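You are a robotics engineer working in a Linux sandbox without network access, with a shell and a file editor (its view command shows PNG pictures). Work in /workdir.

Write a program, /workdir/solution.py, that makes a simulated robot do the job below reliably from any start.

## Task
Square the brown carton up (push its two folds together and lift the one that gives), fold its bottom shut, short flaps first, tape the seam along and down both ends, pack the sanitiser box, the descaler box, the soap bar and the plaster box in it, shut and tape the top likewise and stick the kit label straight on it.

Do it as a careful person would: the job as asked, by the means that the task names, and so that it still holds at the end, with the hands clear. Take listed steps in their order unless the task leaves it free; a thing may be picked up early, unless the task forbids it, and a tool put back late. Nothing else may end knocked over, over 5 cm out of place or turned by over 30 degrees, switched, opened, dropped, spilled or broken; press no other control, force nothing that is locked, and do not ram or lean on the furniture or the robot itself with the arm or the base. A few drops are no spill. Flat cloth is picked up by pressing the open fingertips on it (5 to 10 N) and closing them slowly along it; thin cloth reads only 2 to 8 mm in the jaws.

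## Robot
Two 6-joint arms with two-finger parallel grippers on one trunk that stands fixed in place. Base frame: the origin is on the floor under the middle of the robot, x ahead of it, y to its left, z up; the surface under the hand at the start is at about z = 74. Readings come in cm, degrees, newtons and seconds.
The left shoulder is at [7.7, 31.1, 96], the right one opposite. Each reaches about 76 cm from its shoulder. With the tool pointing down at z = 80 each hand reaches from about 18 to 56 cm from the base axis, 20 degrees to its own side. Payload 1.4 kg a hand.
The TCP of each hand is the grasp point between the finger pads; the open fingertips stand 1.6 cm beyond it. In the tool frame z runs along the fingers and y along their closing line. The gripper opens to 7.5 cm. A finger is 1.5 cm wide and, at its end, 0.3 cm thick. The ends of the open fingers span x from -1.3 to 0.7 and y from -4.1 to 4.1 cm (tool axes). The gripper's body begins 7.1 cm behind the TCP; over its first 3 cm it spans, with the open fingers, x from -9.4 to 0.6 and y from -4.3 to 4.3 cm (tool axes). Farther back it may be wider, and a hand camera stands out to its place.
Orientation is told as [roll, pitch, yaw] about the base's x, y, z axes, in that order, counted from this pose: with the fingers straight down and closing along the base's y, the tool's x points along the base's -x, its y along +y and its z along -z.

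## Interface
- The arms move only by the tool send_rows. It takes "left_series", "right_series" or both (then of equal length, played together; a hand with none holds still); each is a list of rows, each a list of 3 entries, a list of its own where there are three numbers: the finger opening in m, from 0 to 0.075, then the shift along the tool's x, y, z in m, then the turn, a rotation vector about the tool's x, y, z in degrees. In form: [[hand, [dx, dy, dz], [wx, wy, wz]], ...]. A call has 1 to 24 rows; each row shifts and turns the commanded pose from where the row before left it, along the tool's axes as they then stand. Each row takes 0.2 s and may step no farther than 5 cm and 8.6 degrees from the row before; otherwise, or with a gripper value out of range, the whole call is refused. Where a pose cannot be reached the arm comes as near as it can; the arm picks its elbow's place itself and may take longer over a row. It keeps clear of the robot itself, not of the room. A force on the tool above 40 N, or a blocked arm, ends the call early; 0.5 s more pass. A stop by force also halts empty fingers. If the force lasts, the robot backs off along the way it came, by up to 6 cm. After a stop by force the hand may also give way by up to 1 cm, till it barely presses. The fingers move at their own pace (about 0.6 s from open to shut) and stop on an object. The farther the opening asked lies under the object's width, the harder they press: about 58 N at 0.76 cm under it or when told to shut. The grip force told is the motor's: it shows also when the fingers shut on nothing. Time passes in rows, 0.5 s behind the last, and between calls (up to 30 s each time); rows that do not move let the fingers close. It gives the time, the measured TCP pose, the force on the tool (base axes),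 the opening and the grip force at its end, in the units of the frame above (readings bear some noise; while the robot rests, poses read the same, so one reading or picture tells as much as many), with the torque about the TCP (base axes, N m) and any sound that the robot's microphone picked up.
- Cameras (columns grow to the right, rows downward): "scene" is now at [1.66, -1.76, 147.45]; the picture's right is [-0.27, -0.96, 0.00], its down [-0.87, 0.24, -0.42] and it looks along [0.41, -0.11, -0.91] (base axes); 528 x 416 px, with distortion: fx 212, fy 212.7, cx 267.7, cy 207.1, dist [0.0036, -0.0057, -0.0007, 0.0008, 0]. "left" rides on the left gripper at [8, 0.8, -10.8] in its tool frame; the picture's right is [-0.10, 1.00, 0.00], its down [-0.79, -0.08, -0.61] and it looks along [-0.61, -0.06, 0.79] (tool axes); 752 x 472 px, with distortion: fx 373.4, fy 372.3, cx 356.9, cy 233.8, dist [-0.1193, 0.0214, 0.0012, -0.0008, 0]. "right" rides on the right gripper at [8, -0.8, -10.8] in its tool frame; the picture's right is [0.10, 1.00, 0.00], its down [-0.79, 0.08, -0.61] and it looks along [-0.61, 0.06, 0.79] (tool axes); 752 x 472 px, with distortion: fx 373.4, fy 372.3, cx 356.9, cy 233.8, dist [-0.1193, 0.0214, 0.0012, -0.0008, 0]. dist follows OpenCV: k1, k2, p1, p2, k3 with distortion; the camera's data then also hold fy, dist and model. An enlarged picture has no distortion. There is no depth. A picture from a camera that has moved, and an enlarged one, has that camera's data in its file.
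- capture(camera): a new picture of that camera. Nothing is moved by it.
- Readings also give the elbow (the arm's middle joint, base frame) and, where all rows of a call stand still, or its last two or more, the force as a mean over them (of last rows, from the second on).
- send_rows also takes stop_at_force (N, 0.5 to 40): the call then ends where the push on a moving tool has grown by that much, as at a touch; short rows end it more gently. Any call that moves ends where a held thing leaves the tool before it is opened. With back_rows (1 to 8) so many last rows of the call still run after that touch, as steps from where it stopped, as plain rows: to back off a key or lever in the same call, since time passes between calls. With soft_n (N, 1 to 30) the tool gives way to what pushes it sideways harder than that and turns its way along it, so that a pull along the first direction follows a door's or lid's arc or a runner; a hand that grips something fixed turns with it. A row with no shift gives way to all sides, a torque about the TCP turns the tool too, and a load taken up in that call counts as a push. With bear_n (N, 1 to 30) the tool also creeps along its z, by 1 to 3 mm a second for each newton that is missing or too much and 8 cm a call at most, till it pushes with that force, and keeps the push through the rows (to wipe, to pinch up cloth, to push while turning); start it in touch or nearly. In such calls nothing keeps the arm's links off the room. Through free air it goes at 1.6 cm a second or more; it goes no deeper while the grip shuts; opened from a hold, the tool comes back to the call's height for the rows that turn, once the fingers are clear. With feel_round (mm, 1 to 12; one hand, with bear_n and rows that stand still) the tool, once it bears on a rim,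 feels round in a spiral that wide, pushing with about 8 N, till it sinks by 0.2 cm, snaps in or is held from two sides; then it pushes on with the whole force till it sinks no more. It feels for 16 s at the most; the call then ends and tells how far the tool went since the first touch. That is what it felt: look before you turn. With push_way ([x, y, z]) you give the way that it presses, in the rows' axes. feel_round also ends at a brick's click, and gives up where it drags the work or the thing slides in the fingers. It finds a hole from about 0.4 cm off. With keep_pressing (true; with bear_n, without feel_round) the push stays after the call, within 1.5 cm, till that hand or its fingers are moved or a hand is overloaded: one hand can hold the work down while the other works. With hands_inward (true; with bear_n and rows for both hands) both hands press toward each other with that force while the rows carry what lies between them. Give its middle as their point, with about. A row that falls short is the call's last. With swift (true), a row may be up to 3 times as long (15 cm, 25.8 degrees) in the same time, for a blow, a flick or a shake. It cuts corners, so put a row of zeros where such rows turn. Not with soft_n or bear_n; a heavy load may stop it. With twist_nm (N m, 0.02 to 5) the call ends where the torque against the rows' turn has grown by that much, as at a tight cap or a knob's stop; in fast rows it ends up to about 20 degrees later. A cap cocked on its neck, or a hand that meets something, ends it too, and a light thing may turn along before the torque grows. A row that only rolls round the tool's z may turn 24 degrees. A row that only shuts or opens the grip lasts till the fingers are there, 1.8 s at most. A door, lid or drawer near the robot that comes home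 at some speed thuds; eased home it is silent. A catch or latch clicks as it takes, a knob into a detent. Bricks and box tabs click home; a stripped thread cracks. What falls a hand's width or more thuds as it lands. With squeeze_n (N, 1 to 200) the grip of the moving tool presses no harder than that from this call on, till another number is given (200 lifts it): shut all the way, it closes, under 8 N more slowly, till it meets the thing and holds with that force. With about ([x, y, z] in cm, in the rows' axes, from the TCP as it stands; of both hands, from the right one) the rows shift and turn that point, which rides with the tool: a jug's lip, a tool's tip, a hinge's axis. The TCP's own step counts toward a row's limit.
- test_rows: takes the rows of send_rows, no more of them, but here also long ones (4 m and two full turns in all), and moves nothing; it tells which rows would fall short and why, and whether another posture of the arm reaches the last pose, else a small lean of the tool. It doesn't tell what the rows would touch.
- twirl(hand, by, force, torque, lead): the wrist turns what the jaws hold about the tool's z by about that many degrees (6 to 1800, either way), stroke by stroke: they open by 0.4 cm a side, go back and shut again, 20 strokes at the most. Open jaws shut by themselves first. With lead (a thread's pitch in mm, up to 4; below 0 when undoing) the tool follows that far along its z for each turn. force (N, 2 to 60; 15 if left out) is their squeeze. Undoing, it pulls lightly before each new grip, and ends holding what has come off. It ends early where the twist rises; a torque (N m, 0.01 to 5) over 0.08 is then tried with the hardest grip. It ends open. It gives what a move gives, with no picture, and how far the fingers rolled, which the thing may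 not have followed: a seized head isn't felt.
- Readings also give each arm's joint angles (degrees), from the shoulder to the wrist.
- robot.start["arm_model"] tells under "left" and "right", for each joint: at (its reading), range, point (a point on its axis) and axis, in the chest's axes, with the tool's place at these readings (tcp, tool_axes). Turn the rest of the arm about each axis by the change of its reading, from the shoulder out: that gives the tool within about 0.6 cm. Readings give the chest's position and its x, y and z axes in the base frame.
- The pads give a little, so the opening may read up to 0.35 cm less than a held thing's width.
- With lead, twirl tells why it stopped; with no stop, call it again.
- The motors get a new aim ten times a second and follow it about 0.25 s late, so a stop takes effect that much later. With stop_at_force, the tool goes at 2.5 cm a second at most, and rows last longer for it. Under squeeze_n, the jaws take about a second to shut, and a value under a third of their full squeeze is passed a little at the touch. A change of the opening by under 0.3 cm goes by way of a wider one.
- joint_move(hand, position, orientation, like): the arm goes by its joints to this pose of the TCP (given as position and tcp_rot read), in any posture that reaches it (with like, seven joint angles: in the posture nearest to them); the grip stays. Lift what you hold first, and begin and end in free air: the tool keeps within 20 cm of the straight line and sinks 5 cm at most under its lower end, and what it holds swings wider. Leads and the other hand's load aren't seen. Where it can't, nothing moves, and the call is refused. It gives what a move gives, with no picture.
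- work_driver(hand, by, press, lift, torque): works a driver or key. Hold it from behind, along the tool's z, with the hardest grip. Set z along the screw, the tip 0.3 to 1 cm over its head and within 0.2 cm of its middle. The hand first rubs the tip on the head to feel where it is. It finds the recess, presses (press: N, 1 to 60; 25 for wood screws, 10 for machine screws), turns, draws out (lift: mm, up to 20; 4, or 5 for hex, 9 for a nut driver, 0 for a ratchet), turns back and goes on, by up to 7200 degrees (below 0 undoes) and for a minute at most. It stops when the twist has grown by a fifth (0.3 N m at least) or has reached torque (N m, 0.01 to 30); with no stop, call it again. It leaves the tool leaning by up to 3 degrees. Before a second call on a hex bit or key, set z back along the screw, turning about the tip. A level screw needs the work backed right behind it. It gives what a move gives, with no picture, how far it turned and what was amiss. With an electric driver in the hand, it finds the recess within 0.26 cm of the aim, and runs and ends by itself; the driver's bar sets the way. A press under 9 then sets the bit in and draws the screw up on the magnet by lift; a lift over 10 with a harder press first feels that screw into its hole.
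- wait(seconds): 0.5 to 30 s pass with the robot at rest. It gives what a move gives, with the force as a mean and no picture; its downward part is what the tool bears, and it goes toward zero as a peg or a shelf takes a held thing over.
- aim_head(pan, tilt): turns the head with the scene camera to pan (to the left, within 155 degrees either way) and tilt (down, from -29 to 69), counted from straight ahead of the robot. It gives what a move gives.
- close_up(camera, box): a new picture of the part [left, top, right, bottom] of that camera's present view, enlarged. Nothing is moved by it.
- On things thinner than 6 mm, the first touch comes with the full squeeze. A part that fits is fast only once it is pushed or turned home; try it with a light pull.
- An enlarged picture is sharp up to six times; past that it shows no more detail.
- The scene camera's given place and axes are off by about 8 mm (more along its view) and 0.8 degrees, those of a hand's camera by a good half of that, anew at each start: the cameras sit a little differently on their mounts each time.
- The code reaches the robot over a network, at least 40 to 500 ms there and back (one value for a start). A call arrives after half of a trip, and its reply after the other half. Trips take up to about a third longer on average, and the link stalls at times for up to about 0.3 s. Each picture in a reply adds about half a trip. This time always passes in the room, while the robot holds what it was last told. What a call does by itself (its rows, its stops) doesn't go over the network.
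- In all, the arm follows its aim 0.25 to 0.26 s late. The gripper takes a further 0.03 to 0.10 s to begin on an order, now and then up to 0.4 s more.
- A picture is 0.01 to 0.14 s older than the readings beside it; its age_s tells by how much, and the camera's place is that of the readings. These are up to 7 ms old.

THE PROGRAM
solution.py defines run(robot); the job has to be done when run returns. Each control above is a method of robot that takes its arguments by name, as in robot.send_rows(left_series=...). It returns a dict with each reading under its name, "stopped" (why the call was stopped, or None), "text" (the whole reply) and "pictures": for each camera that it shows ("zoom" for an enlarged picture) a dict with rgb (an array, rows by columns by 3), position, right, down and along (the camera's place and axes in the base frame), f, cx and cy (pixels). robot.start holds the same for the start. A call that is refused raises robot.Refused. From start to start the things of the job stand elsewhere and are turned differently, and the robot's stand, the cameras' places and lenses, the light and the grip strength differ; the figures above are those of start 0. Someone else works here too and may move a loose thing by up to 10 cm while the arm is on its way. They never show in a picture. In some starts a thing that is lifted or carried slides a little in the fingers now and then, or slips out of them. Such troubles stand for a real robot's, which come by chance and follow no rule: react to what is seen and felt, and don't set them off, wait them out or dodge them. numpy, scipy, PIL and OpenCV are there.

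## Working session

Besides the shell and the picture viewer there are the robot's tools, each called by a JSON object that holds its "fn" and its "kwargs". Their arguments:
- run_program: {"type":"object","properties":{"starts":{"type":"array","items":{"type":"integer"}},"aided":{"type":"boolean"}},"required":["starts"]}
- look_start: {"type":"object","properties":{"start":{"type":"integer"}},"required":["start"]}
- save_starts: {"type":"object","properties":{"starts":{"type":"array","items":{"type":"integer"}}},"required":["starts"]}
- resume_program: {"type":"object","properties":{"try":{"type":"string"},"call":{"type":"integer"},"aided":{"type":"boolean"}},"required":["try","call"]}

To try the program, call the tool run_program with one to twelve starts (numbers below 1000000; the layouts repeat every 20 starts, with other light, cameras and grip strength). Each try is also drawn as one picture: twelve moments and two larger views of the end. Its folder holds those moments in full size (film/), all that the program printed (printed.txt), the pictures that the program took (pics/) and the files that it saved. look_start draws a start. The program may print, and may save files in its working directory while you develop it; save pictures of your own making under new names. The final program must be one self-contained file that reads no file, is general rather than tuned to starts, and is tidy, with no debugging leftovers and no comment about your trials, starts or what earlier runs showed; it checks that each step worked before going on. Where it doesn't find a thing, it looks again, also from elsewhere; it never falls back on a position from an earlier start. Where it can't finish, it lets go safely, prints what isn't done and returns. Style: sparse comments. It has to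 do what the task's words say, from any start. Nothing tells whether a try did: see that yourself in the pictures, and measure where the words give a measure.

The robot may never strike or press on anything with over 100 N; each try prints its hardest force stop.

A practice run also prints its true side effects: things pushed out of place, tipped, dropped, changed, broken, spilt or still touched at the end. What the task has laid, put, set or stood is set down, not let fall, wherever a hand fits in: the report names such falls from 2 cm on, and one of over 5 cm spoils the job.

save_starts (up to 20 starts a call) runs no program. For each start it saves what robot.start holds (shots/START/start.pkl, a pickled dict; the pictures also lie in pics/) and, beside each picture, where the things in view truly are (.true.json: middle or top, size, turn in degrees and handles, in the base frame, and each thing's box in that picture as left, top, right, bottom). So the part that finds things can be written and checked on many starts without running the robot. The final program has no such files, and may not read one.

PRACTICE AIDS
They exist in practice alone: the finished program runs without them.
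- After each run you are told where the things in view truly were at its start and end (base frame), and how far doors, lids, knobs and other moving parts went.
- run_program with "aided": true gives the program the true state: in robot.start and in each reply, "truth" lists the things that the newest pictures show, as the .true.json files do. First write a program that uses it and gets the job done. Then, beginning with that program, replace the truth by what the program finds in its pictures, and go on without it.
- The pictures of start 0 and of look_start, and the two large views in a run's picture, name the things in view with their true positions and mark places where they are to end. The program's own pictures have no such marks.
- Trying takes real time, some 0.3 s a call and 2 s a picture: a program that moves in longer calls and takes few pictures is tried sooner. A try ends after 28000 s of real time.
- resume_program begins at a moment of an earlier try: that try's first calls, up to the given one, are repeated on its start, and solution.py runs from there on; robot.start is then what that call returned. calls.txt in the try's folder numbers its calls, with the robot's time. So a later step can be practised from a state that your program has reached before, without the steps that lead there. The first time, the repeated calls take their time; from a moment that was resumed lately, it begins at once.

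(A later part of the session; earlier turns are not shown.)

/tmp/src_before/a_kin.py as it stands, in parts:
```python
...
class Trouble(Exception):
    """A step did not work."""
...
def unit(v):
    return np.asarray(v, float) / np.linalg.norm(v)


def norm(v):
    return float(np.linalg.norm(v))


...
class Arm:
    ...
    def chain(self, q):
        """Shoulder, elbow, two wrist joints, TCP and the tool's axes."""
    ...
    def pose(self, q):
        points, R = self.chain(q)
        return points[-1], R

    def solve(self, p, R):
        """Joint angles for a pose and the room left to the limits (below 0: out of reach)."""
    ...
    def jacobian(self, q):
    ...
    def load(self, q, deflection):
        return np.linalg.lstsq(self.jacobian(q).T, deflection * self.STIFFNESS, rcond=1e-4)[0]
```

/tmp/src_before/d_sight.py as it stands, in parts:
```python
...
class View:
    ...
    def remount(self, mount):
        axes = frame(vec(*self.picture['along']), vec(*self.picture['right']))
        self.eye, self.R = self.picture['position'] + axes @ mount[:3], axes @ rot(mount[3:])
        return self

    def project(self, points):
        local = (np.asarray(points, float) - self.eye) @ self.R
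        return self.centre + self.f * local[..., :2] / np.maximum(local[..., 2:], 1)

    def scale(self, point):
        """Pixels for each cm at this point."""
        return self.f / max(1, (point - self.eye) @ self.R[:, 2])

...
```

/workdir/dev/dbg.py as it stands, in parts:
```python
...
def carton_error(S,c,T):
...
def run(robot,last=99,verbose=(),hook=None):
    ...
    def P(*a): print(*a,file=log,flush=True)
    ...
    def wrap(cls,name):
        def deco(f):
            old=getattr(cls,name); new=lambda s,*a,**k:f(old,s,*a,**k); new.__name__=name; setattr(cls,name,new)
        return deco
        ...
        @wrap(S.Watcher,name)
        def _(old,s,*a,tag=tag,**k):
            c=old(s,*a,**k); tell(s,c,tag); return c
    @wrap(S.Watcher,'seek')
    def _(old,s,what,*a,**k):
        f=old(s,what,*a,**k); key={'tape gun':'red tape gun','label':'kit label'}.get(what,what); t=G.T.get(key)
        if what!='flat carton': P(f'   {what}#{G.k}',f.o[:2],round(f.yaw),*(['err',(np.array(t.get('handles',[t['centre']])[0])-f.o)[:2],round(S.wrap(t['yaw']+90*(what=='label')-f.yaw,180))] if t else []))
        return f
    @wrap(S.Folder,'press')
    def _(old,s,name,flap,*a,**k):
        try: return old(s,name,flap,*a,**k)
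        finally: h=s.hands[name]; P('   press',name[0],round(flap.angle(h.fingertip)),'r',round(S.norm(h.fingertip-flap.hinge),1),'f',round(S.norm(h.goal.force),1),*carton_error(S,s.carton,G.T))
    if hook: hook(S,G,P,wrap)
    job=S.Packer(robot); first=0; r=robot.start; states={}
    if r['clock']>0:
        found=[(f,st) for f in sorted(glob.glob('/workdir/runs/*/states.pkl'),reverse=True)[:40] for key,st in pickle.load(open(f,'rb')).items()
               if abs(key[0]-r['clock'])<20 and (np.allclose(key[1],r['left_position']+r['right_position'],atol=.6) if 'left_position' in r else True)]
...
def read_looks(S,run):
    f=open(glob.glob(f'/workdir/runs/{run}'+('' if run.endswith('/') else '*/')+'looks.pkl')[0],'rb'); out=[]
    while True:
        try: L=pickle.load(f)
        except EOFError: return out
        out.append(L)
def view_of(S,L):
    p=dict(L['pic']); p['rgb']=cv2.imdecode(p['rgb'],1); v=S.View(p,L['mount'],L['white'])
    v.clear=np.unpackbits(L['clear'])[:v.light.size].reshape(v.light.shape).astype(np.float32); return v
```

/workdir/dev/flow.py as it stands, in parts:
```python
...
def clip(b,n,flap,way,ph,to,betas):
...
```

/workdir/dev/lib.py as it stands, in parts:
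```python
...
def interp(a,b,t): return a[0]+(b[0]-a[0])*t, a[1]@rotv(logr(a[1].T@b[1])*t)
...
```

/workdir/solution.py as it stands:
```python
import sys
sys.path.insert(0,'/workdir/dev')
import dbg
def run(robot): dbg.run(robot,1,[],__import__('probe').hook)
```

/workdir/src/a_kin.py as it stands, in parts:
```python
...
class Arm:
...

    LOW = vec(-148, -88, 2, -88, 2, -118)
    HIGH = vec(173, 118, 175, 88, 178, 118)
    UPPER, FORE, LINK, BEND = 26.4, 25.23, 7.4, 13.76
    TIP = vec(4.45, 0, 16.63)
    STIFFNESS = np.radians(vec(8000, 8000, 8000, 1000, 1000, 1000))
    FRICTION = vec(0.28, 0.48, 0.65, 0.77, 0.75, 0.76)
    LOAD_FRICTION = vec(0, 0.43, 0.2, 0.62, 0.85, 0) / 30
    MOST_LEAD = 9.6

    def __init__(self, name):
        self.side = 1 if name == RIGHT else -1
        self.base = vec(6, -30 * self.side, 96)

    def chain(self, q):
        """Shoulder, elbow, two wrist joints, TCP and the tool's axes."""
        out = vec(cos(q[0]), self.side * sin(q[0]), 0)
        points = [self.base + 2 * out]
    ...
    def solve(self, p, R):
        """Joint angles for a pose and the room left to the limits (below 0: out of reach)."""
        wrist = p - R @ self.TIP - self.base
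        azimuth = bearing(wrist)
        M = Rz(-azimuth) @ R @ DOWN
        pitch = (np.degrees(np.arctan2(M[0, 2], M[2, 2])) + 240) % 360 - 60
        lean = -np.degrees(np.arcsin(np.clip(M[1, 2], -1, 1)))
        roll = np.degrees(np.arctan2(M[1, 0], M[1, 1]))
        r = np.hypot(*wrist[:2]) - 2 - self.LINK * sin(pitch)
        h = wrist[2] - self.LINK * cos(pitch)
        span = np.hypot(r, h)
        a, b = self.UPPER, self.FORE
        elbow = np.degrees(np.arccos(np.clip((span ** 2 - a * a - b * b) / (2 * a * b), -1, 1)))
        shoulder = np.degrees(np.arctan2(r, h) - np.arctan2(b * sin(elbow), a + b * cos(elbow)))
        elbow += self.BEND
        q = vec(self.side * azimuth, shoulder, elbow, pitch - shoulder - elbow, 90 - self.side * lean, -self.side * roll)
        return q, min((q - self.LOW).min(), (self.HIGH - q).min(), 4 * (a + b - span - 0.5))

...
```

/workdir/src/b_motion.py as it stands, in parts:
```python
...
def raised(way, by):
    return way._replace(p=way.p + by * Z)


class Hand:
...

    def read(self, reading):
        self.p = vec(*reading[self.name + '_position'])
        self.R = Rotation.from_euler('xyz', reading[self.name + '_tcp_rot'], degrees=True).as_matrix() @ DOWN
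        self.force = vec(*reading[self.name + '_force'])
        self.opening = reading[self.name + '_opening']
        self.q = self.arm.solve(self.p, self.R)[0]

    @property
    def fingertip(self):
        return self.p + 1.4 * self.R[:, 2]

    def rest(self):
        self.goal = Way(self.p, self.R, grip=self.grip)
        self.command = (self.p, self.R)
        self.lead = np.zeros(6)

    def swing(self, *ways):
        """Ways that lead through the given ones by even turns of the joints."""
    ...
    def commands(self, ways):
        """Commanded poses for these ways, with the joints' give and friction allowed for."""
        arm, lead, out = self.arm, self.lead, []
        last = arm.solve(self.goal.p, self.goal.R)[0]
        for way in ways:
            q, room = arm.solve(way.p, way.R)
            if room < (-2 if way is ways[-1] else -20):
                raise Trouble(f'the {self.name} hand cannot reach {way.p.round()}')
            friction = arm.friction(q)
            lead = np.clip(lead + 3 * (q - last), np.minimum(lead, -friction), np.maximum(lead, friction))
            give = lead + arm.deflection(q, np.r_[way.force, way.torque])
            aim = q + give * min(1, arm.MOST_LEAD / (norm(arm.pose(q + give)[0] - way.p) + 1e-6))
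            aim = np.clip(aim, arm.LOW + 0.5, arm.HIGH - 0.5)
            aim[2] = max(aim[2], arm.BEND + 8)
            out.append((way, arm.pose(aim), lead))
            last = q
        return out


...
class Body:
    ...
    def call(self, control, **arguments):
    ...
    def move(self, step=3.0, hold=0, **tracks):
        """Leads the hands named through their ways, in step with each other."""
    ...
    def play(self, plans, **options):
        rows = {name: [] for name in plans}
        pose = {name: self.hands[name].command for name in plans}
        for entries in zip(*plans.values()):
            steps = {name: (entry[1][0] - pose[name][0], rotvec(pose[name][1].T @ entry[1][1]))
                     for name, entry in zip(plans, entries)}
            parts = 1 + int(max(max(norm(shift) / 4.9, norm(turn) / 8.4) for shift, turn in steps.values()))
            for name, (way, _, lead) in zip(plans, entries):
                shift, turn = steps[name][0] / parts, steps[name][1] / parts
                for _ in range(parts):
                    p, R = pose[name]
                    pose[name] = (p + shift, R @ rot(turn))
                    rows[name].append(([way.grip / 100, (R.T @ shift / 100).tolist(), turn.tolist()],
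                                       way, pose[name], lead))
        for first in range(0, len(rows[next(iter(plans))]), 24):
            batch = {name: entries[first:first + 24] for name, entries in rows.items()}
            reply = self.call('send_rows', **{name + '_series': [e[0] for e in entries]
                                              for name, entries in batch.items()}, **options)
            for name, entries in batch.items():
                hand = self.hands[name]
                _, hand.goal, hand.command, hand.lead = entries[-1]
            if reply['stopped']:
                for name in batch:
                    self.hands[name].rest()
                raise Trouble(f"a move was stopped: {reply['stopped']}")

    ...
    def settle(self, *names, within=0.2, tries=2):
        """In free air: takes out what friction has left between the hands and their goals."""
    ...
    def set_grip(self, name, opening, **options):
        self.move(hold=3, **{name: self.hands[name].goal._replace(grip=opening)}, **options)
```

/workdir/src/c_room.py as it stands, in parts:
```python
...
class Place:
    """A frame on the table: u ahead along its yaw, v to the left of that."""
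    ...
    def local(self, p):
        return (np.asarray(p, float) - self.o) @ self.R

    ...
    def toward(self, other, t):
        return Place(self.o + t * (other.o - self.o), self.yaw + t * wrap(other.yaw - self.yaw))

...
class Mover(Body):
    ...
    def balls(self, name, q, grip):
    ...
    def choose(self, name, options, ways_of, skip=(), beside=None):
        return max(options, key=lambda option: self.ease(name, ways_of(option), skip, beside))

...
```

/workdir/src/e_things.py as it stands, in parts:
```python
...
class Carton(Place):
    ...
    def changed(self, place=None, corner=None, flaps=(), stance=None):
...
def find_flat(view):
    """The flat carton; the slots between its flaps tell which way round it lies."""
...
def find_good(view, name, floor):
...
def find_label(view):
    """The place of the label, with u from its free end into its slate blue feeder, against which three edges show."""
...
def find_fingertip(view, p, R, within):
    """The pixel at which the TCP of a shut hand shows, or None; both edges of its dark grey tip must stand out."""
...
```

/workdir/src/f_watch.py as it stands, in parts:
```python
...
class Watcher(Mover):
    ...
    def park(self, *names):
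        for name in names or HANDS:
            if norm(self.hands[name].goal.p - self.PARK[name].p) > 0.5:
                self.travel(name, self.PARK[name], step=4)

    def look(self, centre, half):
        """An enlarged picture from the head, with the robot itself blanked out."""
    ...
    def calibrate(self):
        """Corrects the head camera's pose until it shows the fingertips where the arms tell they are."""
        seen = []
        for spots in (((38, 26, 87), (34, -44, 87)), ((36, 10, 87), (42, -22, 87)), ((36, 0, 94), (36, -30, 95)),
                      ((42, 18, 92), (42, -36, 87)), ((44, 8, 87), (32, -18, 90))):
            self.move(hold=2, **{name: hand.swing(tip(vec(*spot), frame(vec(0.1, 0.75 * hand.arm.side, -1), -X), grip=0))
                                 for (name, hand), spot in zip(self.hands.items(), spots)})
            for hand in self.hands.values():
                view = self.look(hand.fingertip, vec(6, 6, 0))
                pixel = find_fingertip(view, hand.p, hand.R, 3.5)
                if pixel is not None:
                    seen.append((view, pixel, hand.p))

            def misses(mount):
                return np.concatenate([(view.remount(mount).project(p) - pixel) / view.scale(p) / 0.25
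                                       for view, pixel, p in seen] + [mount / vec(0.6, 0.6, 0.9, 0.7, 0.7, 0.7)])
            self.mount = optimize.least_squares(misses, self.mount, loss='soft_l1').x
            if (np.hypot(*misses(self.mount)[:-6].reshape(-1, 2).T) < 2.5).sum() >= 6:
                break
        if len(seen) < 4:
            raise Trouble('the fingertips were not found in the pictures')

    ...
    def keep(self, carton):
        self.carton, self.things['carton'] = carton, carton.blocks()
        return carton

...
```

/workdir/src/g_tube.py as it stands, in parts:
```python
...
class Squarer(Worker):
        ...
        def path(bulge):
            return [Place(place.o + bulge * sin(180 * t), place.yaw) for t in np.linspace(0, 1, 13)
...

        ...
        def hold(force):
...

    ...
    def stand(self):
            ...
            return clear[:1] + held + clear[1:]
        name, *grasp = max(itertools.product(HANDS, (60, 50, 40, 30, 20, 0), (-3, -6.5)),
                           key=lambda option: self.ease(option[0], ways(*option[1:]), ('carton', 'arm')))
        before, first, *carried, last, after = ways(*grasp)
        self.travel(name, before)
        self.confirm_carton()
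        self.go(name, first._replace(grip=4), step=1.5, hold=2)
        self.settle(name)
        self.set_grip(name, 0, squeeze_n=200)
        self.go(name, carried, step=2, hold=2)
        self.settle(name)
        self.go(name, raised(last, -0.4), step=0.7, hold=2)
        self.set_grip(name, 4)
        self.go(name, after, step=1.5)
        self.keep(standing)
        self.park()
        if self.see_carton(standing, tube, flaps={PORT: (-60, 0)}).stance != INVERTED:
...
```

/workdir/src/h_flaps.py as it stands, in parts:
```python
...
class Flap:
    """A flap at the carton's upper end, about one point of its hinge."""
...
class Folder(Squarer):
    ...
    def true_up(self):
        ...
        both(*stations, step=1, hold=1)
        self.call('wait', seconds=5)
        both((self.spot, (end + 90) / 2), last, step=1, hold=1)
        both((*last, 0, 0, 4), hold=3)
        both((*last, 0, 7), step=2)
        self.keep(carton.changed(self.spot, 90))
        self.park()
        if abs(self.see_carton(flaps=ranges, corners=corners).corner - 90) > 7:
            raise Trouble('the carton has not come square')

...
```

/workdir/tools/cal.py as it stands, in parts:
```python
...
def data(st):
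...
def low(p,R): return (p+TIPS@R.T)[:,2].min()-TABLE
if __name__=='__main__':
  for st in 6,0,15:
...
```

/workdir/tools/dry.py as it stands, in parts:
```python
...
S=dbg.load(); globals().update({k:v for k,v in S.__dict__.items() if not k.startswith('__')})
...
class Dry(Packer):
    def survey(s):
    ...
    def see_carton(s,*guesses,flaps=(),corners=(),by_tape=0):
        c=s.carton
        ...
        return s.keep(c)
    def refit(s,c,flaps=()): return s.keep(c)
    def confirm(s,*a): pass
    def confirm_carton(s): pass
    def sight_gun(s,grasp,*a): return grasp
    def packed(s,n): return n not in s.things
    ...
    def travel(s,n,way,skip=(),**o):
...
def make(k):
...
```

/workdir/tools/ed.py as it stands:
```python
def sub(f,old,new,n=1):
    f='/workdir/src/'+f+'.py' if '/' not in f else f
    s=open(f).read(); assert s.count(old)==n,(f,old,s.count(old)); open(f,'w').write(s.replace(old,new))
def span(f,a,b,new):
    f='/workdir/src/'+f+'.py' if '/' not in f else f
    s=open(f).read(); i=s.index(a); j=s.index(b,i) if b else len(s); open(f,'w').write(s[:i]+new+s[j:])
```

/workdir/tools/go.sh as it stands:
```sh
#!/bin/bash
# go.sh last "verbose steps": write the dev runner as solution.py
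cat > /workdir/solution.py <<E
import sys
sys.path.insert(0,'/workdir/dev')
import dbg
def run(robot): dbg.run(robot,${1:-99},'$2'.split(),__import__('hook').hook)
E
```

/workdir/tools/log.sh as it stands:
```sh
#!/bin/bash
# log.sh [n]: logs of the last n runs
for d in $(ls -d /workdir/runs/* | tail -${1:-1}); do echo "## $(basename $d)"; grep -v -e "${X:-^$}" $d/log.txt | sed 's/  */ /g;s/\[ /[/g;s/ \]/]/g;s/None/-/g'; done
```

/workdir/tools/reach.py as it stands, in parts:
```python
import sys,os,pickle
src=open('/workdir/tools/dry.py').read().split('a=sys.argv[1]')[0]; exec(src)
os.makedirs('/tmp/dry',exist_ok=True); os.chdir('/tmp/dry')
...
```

```bash
cd /workdir; PYTHONPATH=tools python - <<'E'
from ed import *
sub('a_kin','''    MOST_LEAD = 9.6
''','''    MOST_LEAD = 11.5
''')
sub('a_kin','''        self.base = vec(6, -30 * self.side, 96)
''','''        self.base = vec(6, -30 * self.side, 96)
        self.offsets = np.zeros(6)
''')
sub('a_kin','''        return q, min((q - self.LOW).min(), (self.HIGH - q).min(), 4 * (a + b - span - 0.5))''',
'''        motors = q - self.offsets
        return q, min((motors - self.LOW).min(), (self.HIGH - motors).min(), 4 * (a + b - span - 0.5))''')
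span('b_motion','''    def read(self, reading):''','''    @property''','''    def read(self, reading):
        self.told = (vec(*reading[self.name + '_position']),
                     Rotation.from_euler('xyz', reading[self.name + '_tcp_rot'], degrees=True).as_matrix() @ DOWN)
        self.q = self.arm.solve(*self.told)[0] + self.arm.offsets
        self.p, self.R = self.arm.pose(self.q)
        self.force = vec(*reading[self.name + '_force'])
        self.opening = reading[self.name + '_opening']

''')
sub('b_motion','self.command = (self.p, self.R)','self.command = self.told')
sub('b_motion','aim = np.clip(aim, arm.LOW','aim = np.clip(aim - arm.offsets, arm.LOW')
span('b_motion','''        for first in range(0, len(rows''','''            reply = self.call('send_rows\'''','''        while any(rows.values()):
            count = min(self.hands[name].batch_size(entries) for name, entries in rows.items())
            batch = {name: entries[:count] for name, entries in rows.items()}
            rows = {name: entries[count:] for name, entries in rows.items()}
''')
sub('b_motion','''            last = q
        return out

''','''            last = q
        return out

    def batch_size(self, rows):
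        """How many rows go in one call: a command that runs far ahead of the tool within a call counts as blocked."""
        ahead = [norm(command[0] - way.p - self.command[0] + self.goal.p) for _, way, command, _ in rows[:24]]
        return next((k for k, by in enumerate(ahead) if k and by > 5.5), len(ahead))

''')
span('f_watch','''    def calibrate(self):''','''    def survey(self):''','''    def calibrate(self):
        """Corrects the head camera's pose and the joints' zeros until the fingertips show where the arms have them."""
        seen, errors, spread = [], np.zeros((3, 6)), np.vstack([self.MOUNT_SPREAD, self.ZERO_SPREAD, self.ZERO_SPREAD])

        def misses(values):
            mount, *zeros = values.reshape(3, 6)
            found = [(view.remount(mount).project(arm.pose(q + zeros[arm.side > 0])[0]) - pixel) / view.scale(arm.base + 35 * X)
                     for view, pixel, arm, q in seen]
            return np.r_[np.ravel(found) / 0.25, 0.6 * values / spread.ravel()]
        self.things['unseen'] = [Block(vec(50, 0, TABLE), np.eye(3), vec(50, 100, 8))]
        for name, hand in self.hands.items():
            for q in self.POSTURES:
                self.travel(name, Way(*hand.arm.pose(vec(*q)), grip=0), step=4, hold=2)
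                view = self.look(hand.fingertip, vec(6, 6, 0))
                pixel = find_fingertip(view, *hand.arm.pose(hand.q + errors[1 + (name == RIGHT)]), 3.5)
                if pixel is not None:
                    seen.append((view, pixel, hand.arm, hand.q))
                    errors = optimize.least_squares(misses, np.zeros(18), loss='soft_l1').x.reshape(3, 6)
                    self.mount = errors[0]
            self.park(name)
        del self.things['unseen']
        fit = optimize.least_squares(misses, errors.ravel(), loss='cauchy')
        if (np.hypot(*fit.fun[:-18].reshape(-1, 2).T) < 2).sum() < 10:
            raise Trouble('the fingertips were not found in the pictures')
        self.mount, self.left.arm.offsets, self.right.arm.offsets = fit.x.reshape(3, 6)

''')
sub('f_watch','''               (vec(50, -52, TABLE), vec(26, 40, 0))]
''','''               (vec(50, -52, TABLE), vec(26, 40, 0))]
    POSTURES = [(-20, 35, 100, 60, 45, 95), (0, 0, 100, 65, 70, 5), (25, -5, 100, 65, 70, -20), (55, 40, 60, 30, 55, 45),
                (45, 55, 70, 5, 55, 50), (55, 45, 80, 10, 50, -15), (50, -5, 155, -30, 70, -95), (15, 45, 75, 45, 55, -30),
                (-5, 30, 85, 70, 70, -70)]
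    MOUNT_SPREAD, ZERO_SPREAD = vec(0.6, 0.6, 0.9, 0.7, 0.7, 0.7), vec(0.9, 0.5, 0.5, 1.7, 1.5, 1.3)
''')
sub('f_watch','''/ view.scale(arm.base + 35 * X)
''','''/ scale
''')
sub('f_watch','''for view, pixel, arm, q in seen]''','''for view, pixel, scale, arm, q in seen]''')
sub('f_watch','''seen.append((view, pixel, hand.arm, hand.q))''','''seen.append((view, pixel, view.scale(hand.p), hand.arm, hand.q))''')
sub('f_watch','''        self.calibrate()
        self.whole.remount(self.mount)
        self.park()
''','''        if not self.left.arm.offsets.any():
            self.calibrate()
        self.whole.remount(self.mount)
''')
# crack
span('g_tube','''        def hold(force):''','''        self.call('wait', seconds=3)
        self.move(right=finger(-12.5''','''        def hold(force):
            return tip(at(17, 0, 1.4), holding, -11 * Z - force * push)

        def finger(b, z, R, force=ZERO):
            return tip(at(22, b, z), R, force, 0)

        def lifting(angle):
            along, up = np.interp(angle, (0, 35, 65), (5, 3, 2)), np.interp(angle, (0, 13, 80), (0, 3.5, 7))
            force = along * (push * cos(angle) - Z * sin(angle)) + up * (push * sin(angle) + Z * cos(angle))
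            return finger(-5 - 6.8 * cos(angle), 0.4 + 6.8 * sin(angle), prying, force)
        self.travel(LEFT, tip(at(17, 0, 4), holding, grip=0))
        self.travel(RIGHT, finger(-13.9, 2, upright), hold=2)
        self.settle(*HANDS)
        self.confirm_carton()
        self.move(left=tip(at(17, 0, 1.4), holding), step=1)
        self.move(left=[hold(0), hold(3)], step=0.7)
        self.touch(RIGHT, finger(-13.9, -1, upright))
        table = at.local(self.right.fingertip)[2]
        for above in 0.3, 0.5:
            self.move(right=[finger(-13.7, table + above, upright), finger(-12.3, table + above, upright, 3 * push)],
                      step=0.5, hold=1)
            edge = at.local(self.right.fingertip)[1]
            if edge > -13.1:
                break
        if not -13.3 < edge < -11.3:
            raise Trouble("the fingertip has not found the flap's edge")
        self.move(right=finger(edge + 0.4, table + 0.1, prying, 5 * push), step=1)
        self.move(right=[lifting(angle) for angle in (6, 13, 20, 28, 36, 44)], step=0.7)
''')
span('h_flaps','''        ranges, corners = {PORT: (-60, 0), STARBOARD''','''    def see_standing''','''        seeing = {'flaps': {PORT: (-60, 0), STARBOARD: (-20, 10)}, 'corners': (40, 55, 70, 85, 100)}
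        carton = self.see_carton(**seeing)
        if carton.corner > 85:
            return
        sides, bends, end = {LEFT: PORT, RIGHT: STARBOARD}, {LEFT: -22, RIGHT: -10}, 137

        def way(name, slant, place, corner, effort=0.0, back=0.0, grip=None):
            push = -self.hands[name].arm.side * effort * Rz(corner) @ place.v
            angle = carton.flaps[sides[name]] if place is carton else bends[name]
            pinch = Flap(carton.changed(place, corner), sides[name], name == LEFT).pinch(slant, angle, back, push, grip)
            return pinch._replace(torque=pinch.torque - SHORT * effort * Z)
        first, last = (carton, carton.corner), (self.spot, 90)
        stations = [(carton.toward(self.spot, t), carton.corner + t * (end - carton.corner), 1.5 + 3.5 * t)
                    for t in np.linspace(0.2, 1, 5)]
        slants = {name: self.choose(name, options, lambda slant: [
            way(name, slant, *station) for station in ((*first, 0, 7), first, *stations[::2], (*last, 0, 7))],
            ('carton', 'arm')) for name, options in ((LEFT, (50, 60, 40)), (RIGHT, (0, 15, -15, 30)))}

        def both(*stations, **options):
            self.move(**{name: [way(name, slants[name], *station) for station in stations] for name in HANDS}, **options)
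        for name in HANDS:
            self.travel(name, way(name, slants[name], *first, 0, 7, 4.5))
        self.confirm_carton()
        both((*first, 0, 3.5), step=2)
        self.settle(*HANDS)
        both(first, step=1.5)
        self.settle(*HANDS)
        self.grip_card(*HANDS)
        both(*stations, step=1, hold=1)
        for effort in 6.5, 8, 9.5:
            lags = [hand.goal.p - hand.p for hand in (self.left, self.right)]
            if (lags[0] - lags[1]) @ Rz(end) @ self.spot.v < 1.2:
                break
            both((self.spot, end, effort), step=1, hold=1)
        self.call('wait', seconds=5)
        both((self.spot, (end + 90) / 2, 1), last, step=1, hold=1)
        both((*last, 0, 0, 5), hold=3)
        both((*last, 0, 7), step=2)
        self.keep(carton.changed(self.spot, 90))
        self.park()
        if self.see_carton(**seeing).corner < 83:
            raise Trouble('the carton has not come square')

''')
sub('g_tube','''    def postures(self, flat):''','''    def grip_card(self, *names):
        self.move(hold=3, squeeze_n=200, **{name: self.hands[name].goal._replace(grip=0) for name in names})
        self.call('wait', seconds=0.5)
        if not all(0.1 < self.hands[name].opening < 0.6 for name in names):
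            raise Trouble('a flap is not in the jaws as it should be')

    def postures(self, flat):''')
sub('g_tube','self.set_grip(name, 0, squeeze_n=200)','self.grip_card(name)')
sub('h_flaps','self.set_grip(name, 0, squeeze_n=200)','self.grip_card(name)',2)
sub('/workdir/tools/dry.py',"    def confirm(s,*a): pass","""    def confirm(s,*a): pass
    def grip_card(s,*n): s.move(hold=3,**{k:s.hands[k].goal._replace(grip=0) for k in n})
    def touch(s,n,way,force=6): s.move(**{n:raised(way,1.2)}); return True""")
sub('/workdir/dev/dbg.py',"""    @wrap(S.Folder,'press')""","""    @wrap(S.Watcher,'calibrate')
    def _(old,s):
        try: old(s)
        finally: P('   cal',s.mount,s.left.arm.offsets,s.right.arm.offsets)
    @wrap(S.Folder,'press')""")
E
cat > /tmp/c4.py <<'E'
import sys; sys.path.insert(0,'/workdir/tools'); from dry import *
s=make(0); s.move(**{n:h.swing(s.PARK[n]) for n,h in s.hands.items()}); s.survey(); del s.things['carton']
s.things['unseen']=[Block(vec(50,0,TABLE),np.eye(3),vec(50,100,8))]; eye=vec(1.7,-1.8,147.5)
for n,h in s.hands.items():
    for q in s.POSTURES:
        s.travel(n,Way(*h.arm.pose(vec(*q)),grip=0),step=4); t=h.fingertip; b=s.balls(n,h.q,0)[2*len(s.FINGER):]; d=unit(eye-t)
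        print(n[0],t,round((np.linalg.norm(np.cross(b[:,:3]-t,d),axis=1)-b[:,3]).min(),1),round(abs(d@h.R[:,1]),1),end=' | ')
    s.park(n)
print(s.notes,s.rows)
E
python /tmp/c4.py; LAST=6 python tools/dry.py 0 6 8 15; tools/go.sh 23 "true_up turn_over"
```

```text
l [44.  26.9 88. ] 7.0 0.8 | l [35.2 23.5 99.5] 4.2 0.6 | l [ 30.5  13.4 101.3] 3.0 0.7 | l [ 28.5 -24.7 102.4] 3.9 0.6 | l [ 39.7 -22.3  86.8] 4.1 0.6 | l [ 29.7 -22.6  87. ] 2.8 0.6 | l [30.  -1.7 91.5] 3.8 0.7 | l [49.4  9.5 84. ] 4.2 0.8 | l [42.2 30.9 88.4] 4.5 0.8 | r [ 44.  -26.9  88. ] 6.7 0.8 | r [ 35.2 -23.5  99.5] 4.0 0.6 | r [ 30.5 -13.4 101.3] 2.5 0.7 | r [ 28.5  24.7 102.4] 3.6 0.6 | r [39.7 22.3 86.8] 3.8 0.6 | r [29.7 22.6 87. ] 2.6 0.6 | r [30.   1.7 91.5] 3.2 0.7 | r [49.4 -9.5 84. ] 3.9 0.8 | r [ 42.2 -30.9  88.4] 4.3 0.8 | {} 319
0 spot [ 43. -18.] -25 slides 1 [([46.0, -20.0], -90.0)] 4s
     crack travel r carton 1.3
6 spot [ 43. -18.] -25 slides 1 [([46.0, -20.0], -90.0)] 4s
     crack travel r carton 1.3
8 spot [ 43. -18.] -25 slides 1 [([46.0, -18.0], -90.0)] 3s
     crack travel r carton 1.3
15 spot [ 43. -18.] -25 slides 2 [([46.0, -14.0], -90.0)] 4s
     crack travel r carton 1.3
```

```bash
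cd /workdir; sed -i 's/(15, 45, 75, 45, 55, -30)/(15, 35, 80, 50, 55, -30)/' src/f_watch.py; sed -i 's/sides\[name\], name == LEFT).pinch/sides[name], 0.5).pinch/' src/h_flaps.py; python /tmp/c4.py | tr '|' '\n' | sed -n '8p;17p'
```

```text
 l [46.5 10.3 89.1] 4.4 0.8 
 r [ 46.5 -10.3  89.1] 4.1 0.8 
```

{"fn": "run_program", "kwargs": {"starts": [0,6,15], "aided": true}}

```text
start 0: the program ran to its end; ended at 278 s after 122 calls; force stops 0; side effects: none; picture: runs/104_start0/film.png
truly, at the start (base frame, cm): brown carton middle [42.5, -13.9, 74.2], turned -89.0 degrees; sanitiser box middle [44.4, 17.3, 76.6], turned -95.0 degrees; brown carton inside top [38.1, -14.0, 81.3], turned -89.0 degrees; descaler box middle [43.9, 5.3, 76.3], turned -90.0 degrees; soap bar middle [36.0, 17.7, 76.1], turned -95.0 degrees; plaster box middle [35.5, 5.7, 76.2], turned -90.0 degrees; kit label middle [56.8, 11.8, 81.5], turned -113.0 degrees; brown carton left bottom flap middle [34.2, -11.1, 74.8], turned to 0.0 degrees (shut 90.0, open 0.0); brown carton front bottom flap middle [33.9, -14.1, 74.2], turned to 0.0 degrees (shut 90.0, open 0.0); brown carton left wall middle [42.5, -10.9, 74.8], turned to 2.0 degrees (shut 90.0, open 0.0); brown carton back bottom flap middle [34.2, -28.1, 75.1], turned to 0.0 degrees (shut 90.0, open 0.0); brown carton back wall middle [42.8, -27.9, 75.1], turned to 178.0 degrees (shut 90.0, open 0.0); brown carton left top flap middle [50.7, -10.8, 74.8], turned to 0.0 degrees (shut 90.0, open 0.0); brown carton front top flap middle [51.2, -13.8, 74.2], turned to 0.0 degrees (shut 90.0, open 0.0); brown carton back top flap middle [51.4, -27.8, 75.1], turned to 0.0 degrees (shut 90.0, open 0.0); stores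 board middle [40.0, 11.5, 74.4], turned -93.0 degrees
truly, at the end (base frame, cm): brown carton middle [46.6, -13.6, 74.2], turned -88.0 degrees; sanitiser box middle [44.4, 17.3, 76.6], turned -95.0 degrees; brown carton inside top [42.1, -13.7, 81.3], turned -88.0 degrees; descaler box middle [43.9, 5.3, 76.3], turned -90.0 degrees; soap bar middle [36.0, 17.7, 76.1], turned -95.0 degrees; plaster box middle [35.5, 5.7, 76.2], turned -90.0 degrees; kit label middle [56.8, 11.8, 81.5], turned -113.0 degrees; brown carton right bottom flap middle [38.9, -30.8, 74.4], turned to -0.0 degrees (shut 90.0, open 0.0); brown carton back bottom flap middle [38.4, -27.8, 75.1], turned to 0.0 degrees (shut 90.0, open 0.0); red tape gun middle [46.8, -57.0, 76.9], turned -20.0 degrees; brown carton back wall middle [47.0, -27.6, 75.1], turned to 178.0 degrees (shut 90.0, open 0.0)
truly, parts that move: brown carton left bottom flap turns from 90 (shut) to 0 (open) degrees: 0 at the start, 0 to 0 on the way, 0 at the end; brown carton front bottom flap turns from 90 (shut) to 0 (open) degrees: 0 at the start, 0 to 0.1 on the way, 0.1 at the end; brown carton left wall turns from 90 (shut) to 0 (open) degrees: 2 at the start, 2 to 2 on the way, 2 at the end; brown carton back bottom flap turns from 90 (shut) to 0 (open) degrees: 0 at the start, 0 to 0 on the way, 0 at the end; brown carton back wall turns from 90 (shut) to 0 (open) degrees: 178 at the start, 178 to 178 on the way, 178 at the end; brown carton left top flap turns from 90 (shut) to 0 (open) degrees: 0 at the start, 0 to 0 on the way, 0 at the end; brown carton front top flap turns from 90 (shut) to 0 (open) degrees: 0 at the start, 0 to 0 on the way, 0 at the end; brown carton back top flap turns from 90 (shut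) to 0 (open) degrees: 0 at the start, 0 to 0 on the way, 0 at the end
crack, try 1: a move was stopped: stopped in row 3 (left hand): the arm was blocked (hand on something outside); the commanded pose is now the measured one
crack, try 2: a move was stopped: stopped in row 3 (left hand): the arm was blocked (hand on something outside); the commanded pose is now the measured one
crack, try 3: a move was stopped: stopped in row 3 (left hand): the arm was blocked (hand on something outside); the commanded pose is now the measured one

start 6: the program ran to its end; ended at 333 s after 157 calls; force stops 0; side effects: none; picture: runs/104_start6/film.png
truly, at the start (base frame, cm): brown carton middle [40.2, -8.7, 74.2], turned -70.0 degrees; sanitiser box middle [37.6, 23.8, 76.6], turned -93.0 degrees; brown carton inside top [36.0, -10.3, 81.3], turned -70.0 degrees; descaler box middle [37.5, 11.8, 76.3], turned -88.0 degrees; soap bar middle [29.2, 23.8, 76.1], turned -93.0 degrees; plaster box middle [29.1, 11.8, 76.2], turned -88.0 degrees; kit label middle [54.9, 15.2, 81.5], turned -120.0 degrees; brown carton left bottom flap middle [31.4, -8.7, 74.8], turned to 0.0 degrees (shut 90.0, open 0.0); brown carton front bottom flap middle [32.1, -11.7, 74.2], turned to 0.0 degrees (shut 90.0, open 0.0); stores board middle [33.3, 17.8, 74.4], turned -91.0 degrees; brown carton left wall middle [39.2, -5.9, 74.8], turned to 2.0 degrees (shut 90.0, open 0.0); brown carton back bottom flap middle [36.9, -24.8, 75.1], turned to 0.0 degrees (shut 90.0, open 0.0); brown carton back wall middle [45.0, -21.9, 75.1], turned to 178.0 degrees (shut 90.0, open 0.0); brown carton left top flap middle [46.9, -3.1, 74.8], turned to 0.0 degrees (shut 90.0,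 open 0.0); brown carton front top flap middle [48.3, -5.8, 74.2], turned to 0.0 degrees (shut 90.0, open 0.0); label feeder middle [58.2, 13.3, 77.7], turned -120.0 degrees
truly, at the end (base frame, cm): brown carton middle [51.2, -11.6, 74.2], turned -88.0 degrees; sanitiser box middle [37.6, 23.8, 76.6], turned -93.0 degrees; brown carton inside top [46.8, -11.8, 81.3], turned -88.0 degrees; descaler box middle [37.5, 11.8, 76.3], turned -88.0 degrees; soap bar middle [29.2, 23.8, 76.1], turned -93.0 degrees; plaster box middle [29.1, 11.8, 76.2], turned -88.0 degrees; kit label middle [54.9, 15.2, 81.5], turned -120.0 degrees; red tape gun middle [46.9, -51.7, 76.9], turned -4.0 degrees; brown carton right bottom flap middle [43.6, -28.9, 74.4], turned to 0.1 degrees (shut 90.0, open 0.0); brown carton back bottom flap middle [43.1, -25.9, 75.0], turned to 0.4 degrees (shut 90.0, open 0.0); stores board middle [33.3, 17.8, 74.4], turned -91.0 degrees; brown carton right wall middle [51.8, -28.7, 74.4], turned to 2.0 degrees (shut 90.0, open 0.0); brown carton back wall middle [51.7, -25.6, 75.1], turned to 178.0 degrees (shut 90.0, open 0.0)
truly, parts that move: brown carton left bottom flap turns from 90 (shut) to 0 (open) degrees: 0 at the start, 0 to 0 on the way, -0 at the end; brown carton front bottom flap turns from 90 (shut) to 0 (open) degrees: 0 at the start, 0 to 0.1 on the way, 0.1 at the end; brown carton left wall turns from 90 (shut) to 0 (open) degrees: 2 at the start, 2 to 2 on the way, 2 at the end; brown carton back bottom flap turns from 90 (shut) to 0 (open) degrees: 0 at the start, -0.4 to 0.4 on the way, 0.4 at the end; brown carton back wall turns from 90 (shut) to 0 (open) degrees: 178 at the start, 178 to 178 on the way, 178 at the end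; brown carton left top flap turns from 90 (shut) to 0 (open) degrees: 0 at the start, 0 to 0 on the way, -0 at the end; brown carton front top flap turns from 90 (shut) to 0 (open) degrees: 0 at the start, 0 to 0.1 on the way, 0 at the end; brown carton back top flap turns from 90 (shut) to 0 (open) degrees: 0 at the start, -1.3 to 0 on the way, -0.8 at the end
crack, try 1: a move was stopped: stopped in row 5 (left hand): the arm was blocked (hand on something outside); the commanded pose is now the measured one
crack, try 2: the fingertip has not found the flap's edge
crack, try 3: the fingertip has not found the flap's edge

start 15: the program ran to its end; ended at 322 s after 144 calls; force stops 0; side effects: none; picture: runs/104_start15/film.png
truly, at the start (base frame, cm): brown carton middle [36.4, -11.2, 74.2], turned 14.0 degrees; sanitiser box middle [38.1, 30.1, 76.6], turned -95.0 degrees; brown carton inside top [37.5, -15.5, 81.3], turned 14.0 degrees; descaler box middle [37.6, 18.1, 76.3], turned -90.0 degrees; soap bar middle [29.7, 30.4, 76.1], turned -95.0 degrees; plaster box middle [29.2, 18.5, 76.2], turned -90.0 degrees; kit label middle [56.6, 21.0, 81.5], turned -119.0 degrees; stores board middle [33.6, 24.3, 74.4], turned -92.0 degrees; brown carton left top flap middle [31.5, -4.0, 74.8], turned to 0.0 degrees (shut 90.0, open 0.0); brown carton left wall middle [33.5, -11.9, 74.8], turned to 2.0 degrees (shut 90.0, open 0.0); brown carton front top flap middle [34.3, -2.8, 74.2], turned to 0.0 degrees (shut 90.0, open 0.0); brown carton left bottom flap middle [35.5, -19.9, 74.8], turned to 0.0 degrees (shut 90.0, open 0.0); brown carton front bottom flap middle [38.5, -19.6, 74.2], turned to 0.0 degrees (shut 90.0,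 open 0.0); brown carton back top flap middle [47.8, 0.6, 75.1], turned to 0.0 degrees (shut 90.0, open 0.0); label feeder middle [59.9, 19.1, 77.7], turned -119.0 degrees; brown carton right top flap middle [50.9, 1.0, 74.4], turned to -0.0 degrees (shut 90.0, open 0.0)
truly, at the end (base frame, cm): brown carton middle [50.1, -5.6, 74.2], turned -84.0 degrees; sanitiser box middle [38.1, 30.1, 76.6], turned -95.0 degrees; brown carton inside top [45.6, -6.0, 81.3], turned -84.0 degrees; descaler box middle [37.6, 18.1, 76.3], turned -90.0 degrees; soap bar middle [29.7, 30.4, 76.1], turned -95.0 degrees; plaster box middle [29.2, 18.5, 76.2], turned -90.0 degrees; kit label middle [56.6, 21.0, 81.5], turned -119.0 degrees; stores board middle [33.6, 24.3, 74.4], turned -92.0 degrees; red tape gun middle [46.0, -45.9, 76.9], turned 5.0 degrees; brown carton right bottom flap middle [43.5, -23.3, 74.4], turned to 0.0 degrees (shut 90.0, open 0.0); brown carton back bottom flap middle [42.8, -20.3, 75.0], turned to 0.4 degrees (shut 90.0, open 0.0); label feeder middle [59.9, 19.1, 77.7], turned -119.0 degrees; brown carton right wall middle [51.7, -22.5, 74.4], turned to 2.0 degrees (shut 90.0, open 0.0)
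truly, parts that move: brown carton left top flap turns from 90 (shut) to 0 (open) degrees: 0 at the start, 0 to 0 on the way, 0 at the end; brown carton left wall turns from 90 (shut) to 0 (open) degrees: 2 at the start, 2 to 2.1 on the way, 2 at the end; brown carton front top flap turns from 90 (shut) to 0 (open) degrees: 0 at the start, 0 to 0.1 on the way, 0.1 at the end; brown carton left bottom flap turns from 90 (shut) to 0 (open) degrees: 0 at the start, 0 to 0 on the way, 0 at the end; brown carton front bottom flap turns from 90 (shut) to 0 (open) degrees: 0 at the start, 0 to 0.1 on the way, 0.1 at the end; brown carton back top flap turns from 90 (shut) to 0 (open) degrees: 0 at the start, -2 to 0.6 on the way, -0.9 at the end; brown carton right top flap turns from 90 (shut) to 0 (open) degrees: -0 at the start, -0.1 to 0.1 on the way, 0.1 at the end; brown carton back wall turns from 90 (shut) to 0 (open) degrees: 178 at the start, 177.9 to 178 on the way, 178 at the end
crack, try 1: the fingertip has not found the flap's edge
crack, try 2: the left hand cannot reach [51. -5. 87.]
crack, try 3: the fingertip has not found the flap's edge
```

```bash
cd /workdir; X="box#\|bar#\|label#\|gun#\|^!!\|^== [01]" tools/log.sh 3 | cut -c1-150
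```

```text
## 104_start0
 cal [-1.1 0.1 2.3 -0.4 1. 2.2] [1.9 0.7 0.1 -2.1 0.6 -0.8] [-2.5 1.1 0.2 2.3 -3.6 -1.2]
 flat#22 lyi [42 -22 -91 4 0 0 0 0] m=0.95 err [-0.6 0.6 -0.1] 2.0 2.0 [-, 0, -, 0]
== 2 crack call 53 t 114
 flat#29 lyi [42 -22 -91 4 0 0 0 0] m=0.95 err [-0.6 0.6 -0.1] 2.0 2.0 [-, 0, -, 0]
 flat#31 lyi [47 -22 -90 4 0 0 0 0] m=0.95 err [-0.7 0.7 -0.1] 1.9 2.0 [-, 0, -, 0]
 74 L [45.9 -20.9 76.3] err [-0. 0.1 -0.8] [0. 0. 0.] F [0. -1. 1.] o 0.0 bw=178 C[47.2 -19.7 72.] -88 up[1. 0. 0.]
 flat#33 lyi [46 -22 -90 4 0 0 0 0] m=0.95 err [-0.6 0.7 -0.1] 1.9 2.0 [-, 0, -, 0]
 93 L [45.8 -20.7 76.3] err [-0. 0.3 -0.9] [1. 1. 1.] F [0. 1. 0.] o 0.0 bw=178 C[47.1 -19.6 72.] -88 up[1. 0. 0.]
 flat#35 lyi [46 -22 -90 4 0 0 0 0] m=0.95 err [-0.8 0.9 -0.1] 2.0 2.0 [-, 0, -, -]
 113 L [45.6 -20.6 76.3] err [-0.2 -0.1 -0.8] [-0. 1. 0.] F [-0. -0. -0.] o 0.01 bw=178 C[46.9 -19.4 72.] -88 up[1. 0. -0.]
GAVE UP 'crack' failed 3 times
== end call 122 t 278
## 104_start15
 cal [-0.4 0.1 1.6 -0. 1.1 0.4] [0.3 0.6 0.2 0.7 -1.2 -2.1] [-0.9 0.6 0.4 2.3 -1.7 -0.4]
 flat#22 lyi [43 -10 14 4 0 0 0 0] m=0.95 err [0.8 -0.1 -0.] 0.7 2.0 [0, -, -, 0]
== 2 crack call 53 t 102
 flat#29 lyi [43 -10 14 4 0 0 0 0] m=0.95 err [0.8 -0.1 -0.] 0.9 2.0 [0, -, -, 0]
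 flat#31 lyi [39 -12 -37 4 0 0 0 0] m=0.95 err [0.4 0.6 -0.] 0.4 - [0, 1, -, 0]
 flat#33 lyi [47 -14 -77 4 0 0 0 0] m=0.95 err [-0.2 1. -0.1] 1.2 2.0 [-, 0, -, -]
 flat#35 lyi [47 -14 -84 4 0 0 0 0] m=0.95 err [-0.3 1. -0.1] 0.7 2.0 [-, 0, -, -]
 95 R [33.4 -20.2 74.4] err [-0.1 -0. 0.8] [-0. -0. -0.] F [-1. -0. 4.] o 0.0 bw=178 C[47.8 -13.2 73.3] -76 up[1. 0.1 0.2]
 flat#39 lyi [50 -13 -85 4 0 0 0 0] m=0.95 err [-0.4 1. -0.1] 1.1 - [-, 0, -, -]
 flat#43 lyi [47 -14 -90 4 0 0 0 0] m=0.95 err [-0.4 0.9 -0.1] 0.7 2.0 [-, 0, -, -]
 134 R [32.7 -18.8 74.4] err [-0.1 -0.1 0.8] [-0. -0. -0.] F [0. -1. 4.] o 0.01 bw=178 C[47.5 -13.1 73.3] -81 up[1. 0. 0.2]
GAVE UP 'crack' failed 3 times
== end call 144 t 322
## 104_start6
 cal [0.4 0.2 0.2 -0.4 0.4 -0.5] [-0.6 0.6 0.4 3.3 -2.9 -0.5] [0.2 0.5 0.3 3.4 0.7 -0.6]
 flat#22 lyi [41 -16 -70 4 0 0 0 0] m=0.95 err [0.2 1.3 -0.1] 0.1 2.0 [-, 0, -, 0]
== 2 crack call 53 t 100
 flat#29 lyi [41 -16 -70 4 0 0 0 0] m=0.95 err [0.3 1.3 -0.1] 0.0 2.0 [-, 0, -, 0]
 flat#31 lyi [46 -20 -82 4 0 0 0 0] m=0.95 err [-0. 1.3 -0.1] 0.2 2.0 [-, 0, -, 0]
 flat#33 lyi [47 -20 -86 4 0 0 0 0] m=0.95 err [-0.2 1.3 -0.1] 0.5 2.0 [-, 0, -, -]
 89 L [46.1 -18.9 76.3] err [-0.3 -0.1 -0.5] [1. 0. -0.] F [1. 0. 1.] o 0.0 bw=178 C[48. -18.5 72.] -86 up[1. 0.1 0.]
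 flat#35 lyi [47 -20 -86 4 0 0 0 0] m=0.95 err [-0.2 1.5 -0.1] 0.4 2.0 [-, 0, -, -]
 109 R [33. -25.5 74.4] err [-0.8 -0.1 1.] [-0. 1. -0.] F [0. -1. 3.] o 0.0 bw=178 C[48. -18.5 71.9] -86 up[1. 0.1 0.]
 flat#39 lyi [50 -20 -88 4 0 0 0 0] m=0.95 err [-0.4 1.4 -0.1] 0.1 2.0 [-, 0, -, -]
 flat#41 lyi [47 -20 -94 4 0 0 0 0] m=0.95 err [-0.4 1.4 -0.1] 0.7 2.0 [-, 0, -, -]
 147 R [32.9 -23.3 74.4] err [-0.2 -0.2 0.9] [0. 0. -0.] F [-0. -1. 4.] o 0.0 bw=178 C[48.6 -18. 72.] 86 up[1. -0.1 -0.]
 152 L [49.8 -20.8 81.9] err [1.2 0.6 2.4] [-0. -6. 2.] F [1. -0. -1.] o 0.0 bw=178 C[51.4 -17.3 72.] -88 up[1. 0. -0.]
 152 R [36.9 -23.5 76.3] err [0.9 0.6 1.] [2. -2. 0.] F [-1. -0. 2.] o 0.0
GAVE UP 'crack' failed 3 times
== end call 157 t 333
```

```bash
cd /workdir; cat > tools/cal2.py <<'E'
import sys; sys.path.insert(0,'/workdir/tools'); from cal import *
def light(v):
    v.__dict__={k:x for k,x in v.__dict__.items() if k in('size','f','centre','eye','R','picture')}; v.picture={k:x for k,x in v.picture.items() if k!='rgb'}; return v
def more(run):
    f=f'/tmp/more{run}.pkl'
    try: return pickle.load(open(f,'rb'))
    except FileNotFoundError: pass
    Ls=dbg.read_looks(S,run+'/'); see=[]; pts=[]; cal=[L for L in Ls if L['by']=='calibrate']
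    for k,L in enumerate(cal):
        n=HANDS[k>=len(cal)//2]; p,R,_=L['hands'][n]; v=dbg.view_of(S,L); px=find_fingertip(v,p,R,3.5)
        if px is not None: see.append(dict(kind='see',name=n,q=ARMS[n].solve(p,R)[0],p=p,R=R,pixel=px,mount=L['mount'],view=light(v)))
    for L in [L for L in Ls if L['by']=='seek'][:10]:
        v=dbg.view_of(S,L); T=L['T']; got=[]
        c=find_flat(v) if v.f<1700 else None
        if c:
            d,dy,_,_=dbg.carton_error(S,c,T); h=c(0,-5.05,0); t=Place(h+c.R@d*vec(1,1,0),c.yaw+dy)
            got+=[(c(a,b-5.05,.7),t(a,b,.7)) for a in (-17,17) for b in (-7,17)]
        for n in GOODS:
            g=find_good(v,n,BOARD) if n in T else None
            if g: got.append((g(0,0,BOARD+g.size[2]),vec(*T[n]['centre'][:2],TABLE+BOARD+g.size[2])))
        g=find_label(v) if 'kit label' in T else None
        if g: got.append((g(0,0,7.5),vec(*T['kit label']['centre'][:2],81.5)))
        pts+=[(v,v.project(a),b) for a,b in got if norm(a-b)<3]; light(v)
    pickle.dump((see,pts),open(f,'wb')); return see,pts
def gravity(a,q):
    (sh,el,be,wr,p),R=a.chain(q); J=a.jacobian(q); g=np.zeros(6)
    for m,at,n in (10,wr+R@vec(2,0,6),6),(4,be,3),(10,(be+el)/2,3),(12,(sh+el)/2,2): g[:n]+=(J.T@np.r_[-Z*m,np.cross(at-p,-Z*m)])[:n]/100
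    return g
def true(d,off,sys_):
    a=ARMS[d['name']]
    if 'g' not in d: d['g']=gravity(a,d['q'])
    return a.pose(d['q']+off[HANDS.index(d['name'])]+d['g']*sys_[3:9])
def rsee(d,mount,off,sys_):
    p,R=true(d,off,sys_); v=d['view'].remount(mount); return (v.project(p+R@sys_[:3])-d['pixel'])/v.scale(p)
def rpt(pt,mount): v,px,P=pt; v.remount(mount); return (v.project(P)-px)/v.scale(P)
SP=np.r_[.6,.6,.9,.7,.7,.7,np.tile(vec(.9,.5,.5,1.7,1.5,1.3),2)]
if __name__=='__main__':
    sts=6,0,15; D={}
    for st in sts:
        a=data(st); s2,pts=more(f'104_start{st}'); D[st]=([d for d in a if d['kind']=='see' and d['pixel'] is not None],s2,[d for d in a if d['kind']=='touch' and low(d['p'],d['R'])<1],pts)
    def parts(x):
        for k,st in enumerate(sts):
            y=x[9+18*k:27+18*k]; m,off=y[:6],y[6:].reshape(2,6); s1,s2,to,pts=D[st]
            yield st,y,np.array([rsee(d,m,off,x) for d in s1]),np.array([rsee(d,m,off,x) for d in s2]),np.array([low(*true(d,off,x)) for d in to]),np.array([rpt(p,m) for p in pts])
    def res(x): return np.concatenate([np.r_[a.ravel()/.12,b.ravel()/.12,t/.1,p.ravel()/.15,y/SP] for _,y,a,b,t,p in parts(x)]+[x[:9]/vec(1,1,1,.3,.3,.3,2,2,2)])
    x=optimize.least_squares(res,np.zeros(63),loss='soft_l1',max_nfev=15).x; print('tip bias',np.round(x[:3]*10,1),'mm; sag deg/10Nm',x[3:9]*10)
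    rms=lambda a:round(float(np.sqrt(np.mean(a**2))),2)
    for st,y,a,b,t,p in parts(x): print(st,'rms',rms(a),rms(b),rms(t),rms(p),len(b),len(p),y[:6],y[6:12],y[12:])
    pickle.dump(x,open('/tmp/calx.pkl','wb'))
E
time python tools/cal2.py
```

```text
tip bias [-0.3  0.4 -1.3] mm; sag deg/10Nm [ 0.   0.5  1.   4.9 -4.9 17.7]
6 rms 0.24 0.19 0.11 0.31 18 38 [ 0.4 -0.4 -0.2 -0.2  0.1 -0.5] [-1.1 -0.4 -0.3  1.8 -2.5  0.4] [-0.1 -0.5 -0.   0.8  0.2 -0.6]
0 rms 0.2 0.27 0.16 0.15 18 47 [-1.2  0.1  1.9 -0.3  0.5  1.1] [ 1.4 -0.8 -0.2 -0.5  1.9  0.7] [-1.  -0.4 -0.1  0.6 -2.7  0.2]
15 rms 0.14 0.53 0.06 0.37 18 38 [-0.8  0.   1.2  0.3  1.1  0.2] [ 0.1 -0.4 -0.2  0.3 -0.4 -0.8] [-0.6 -0.4 -0.3  1.4 -1.5  0.7]
real	0m58.120s
user	0m58.902s
sys	0m0.569s
```

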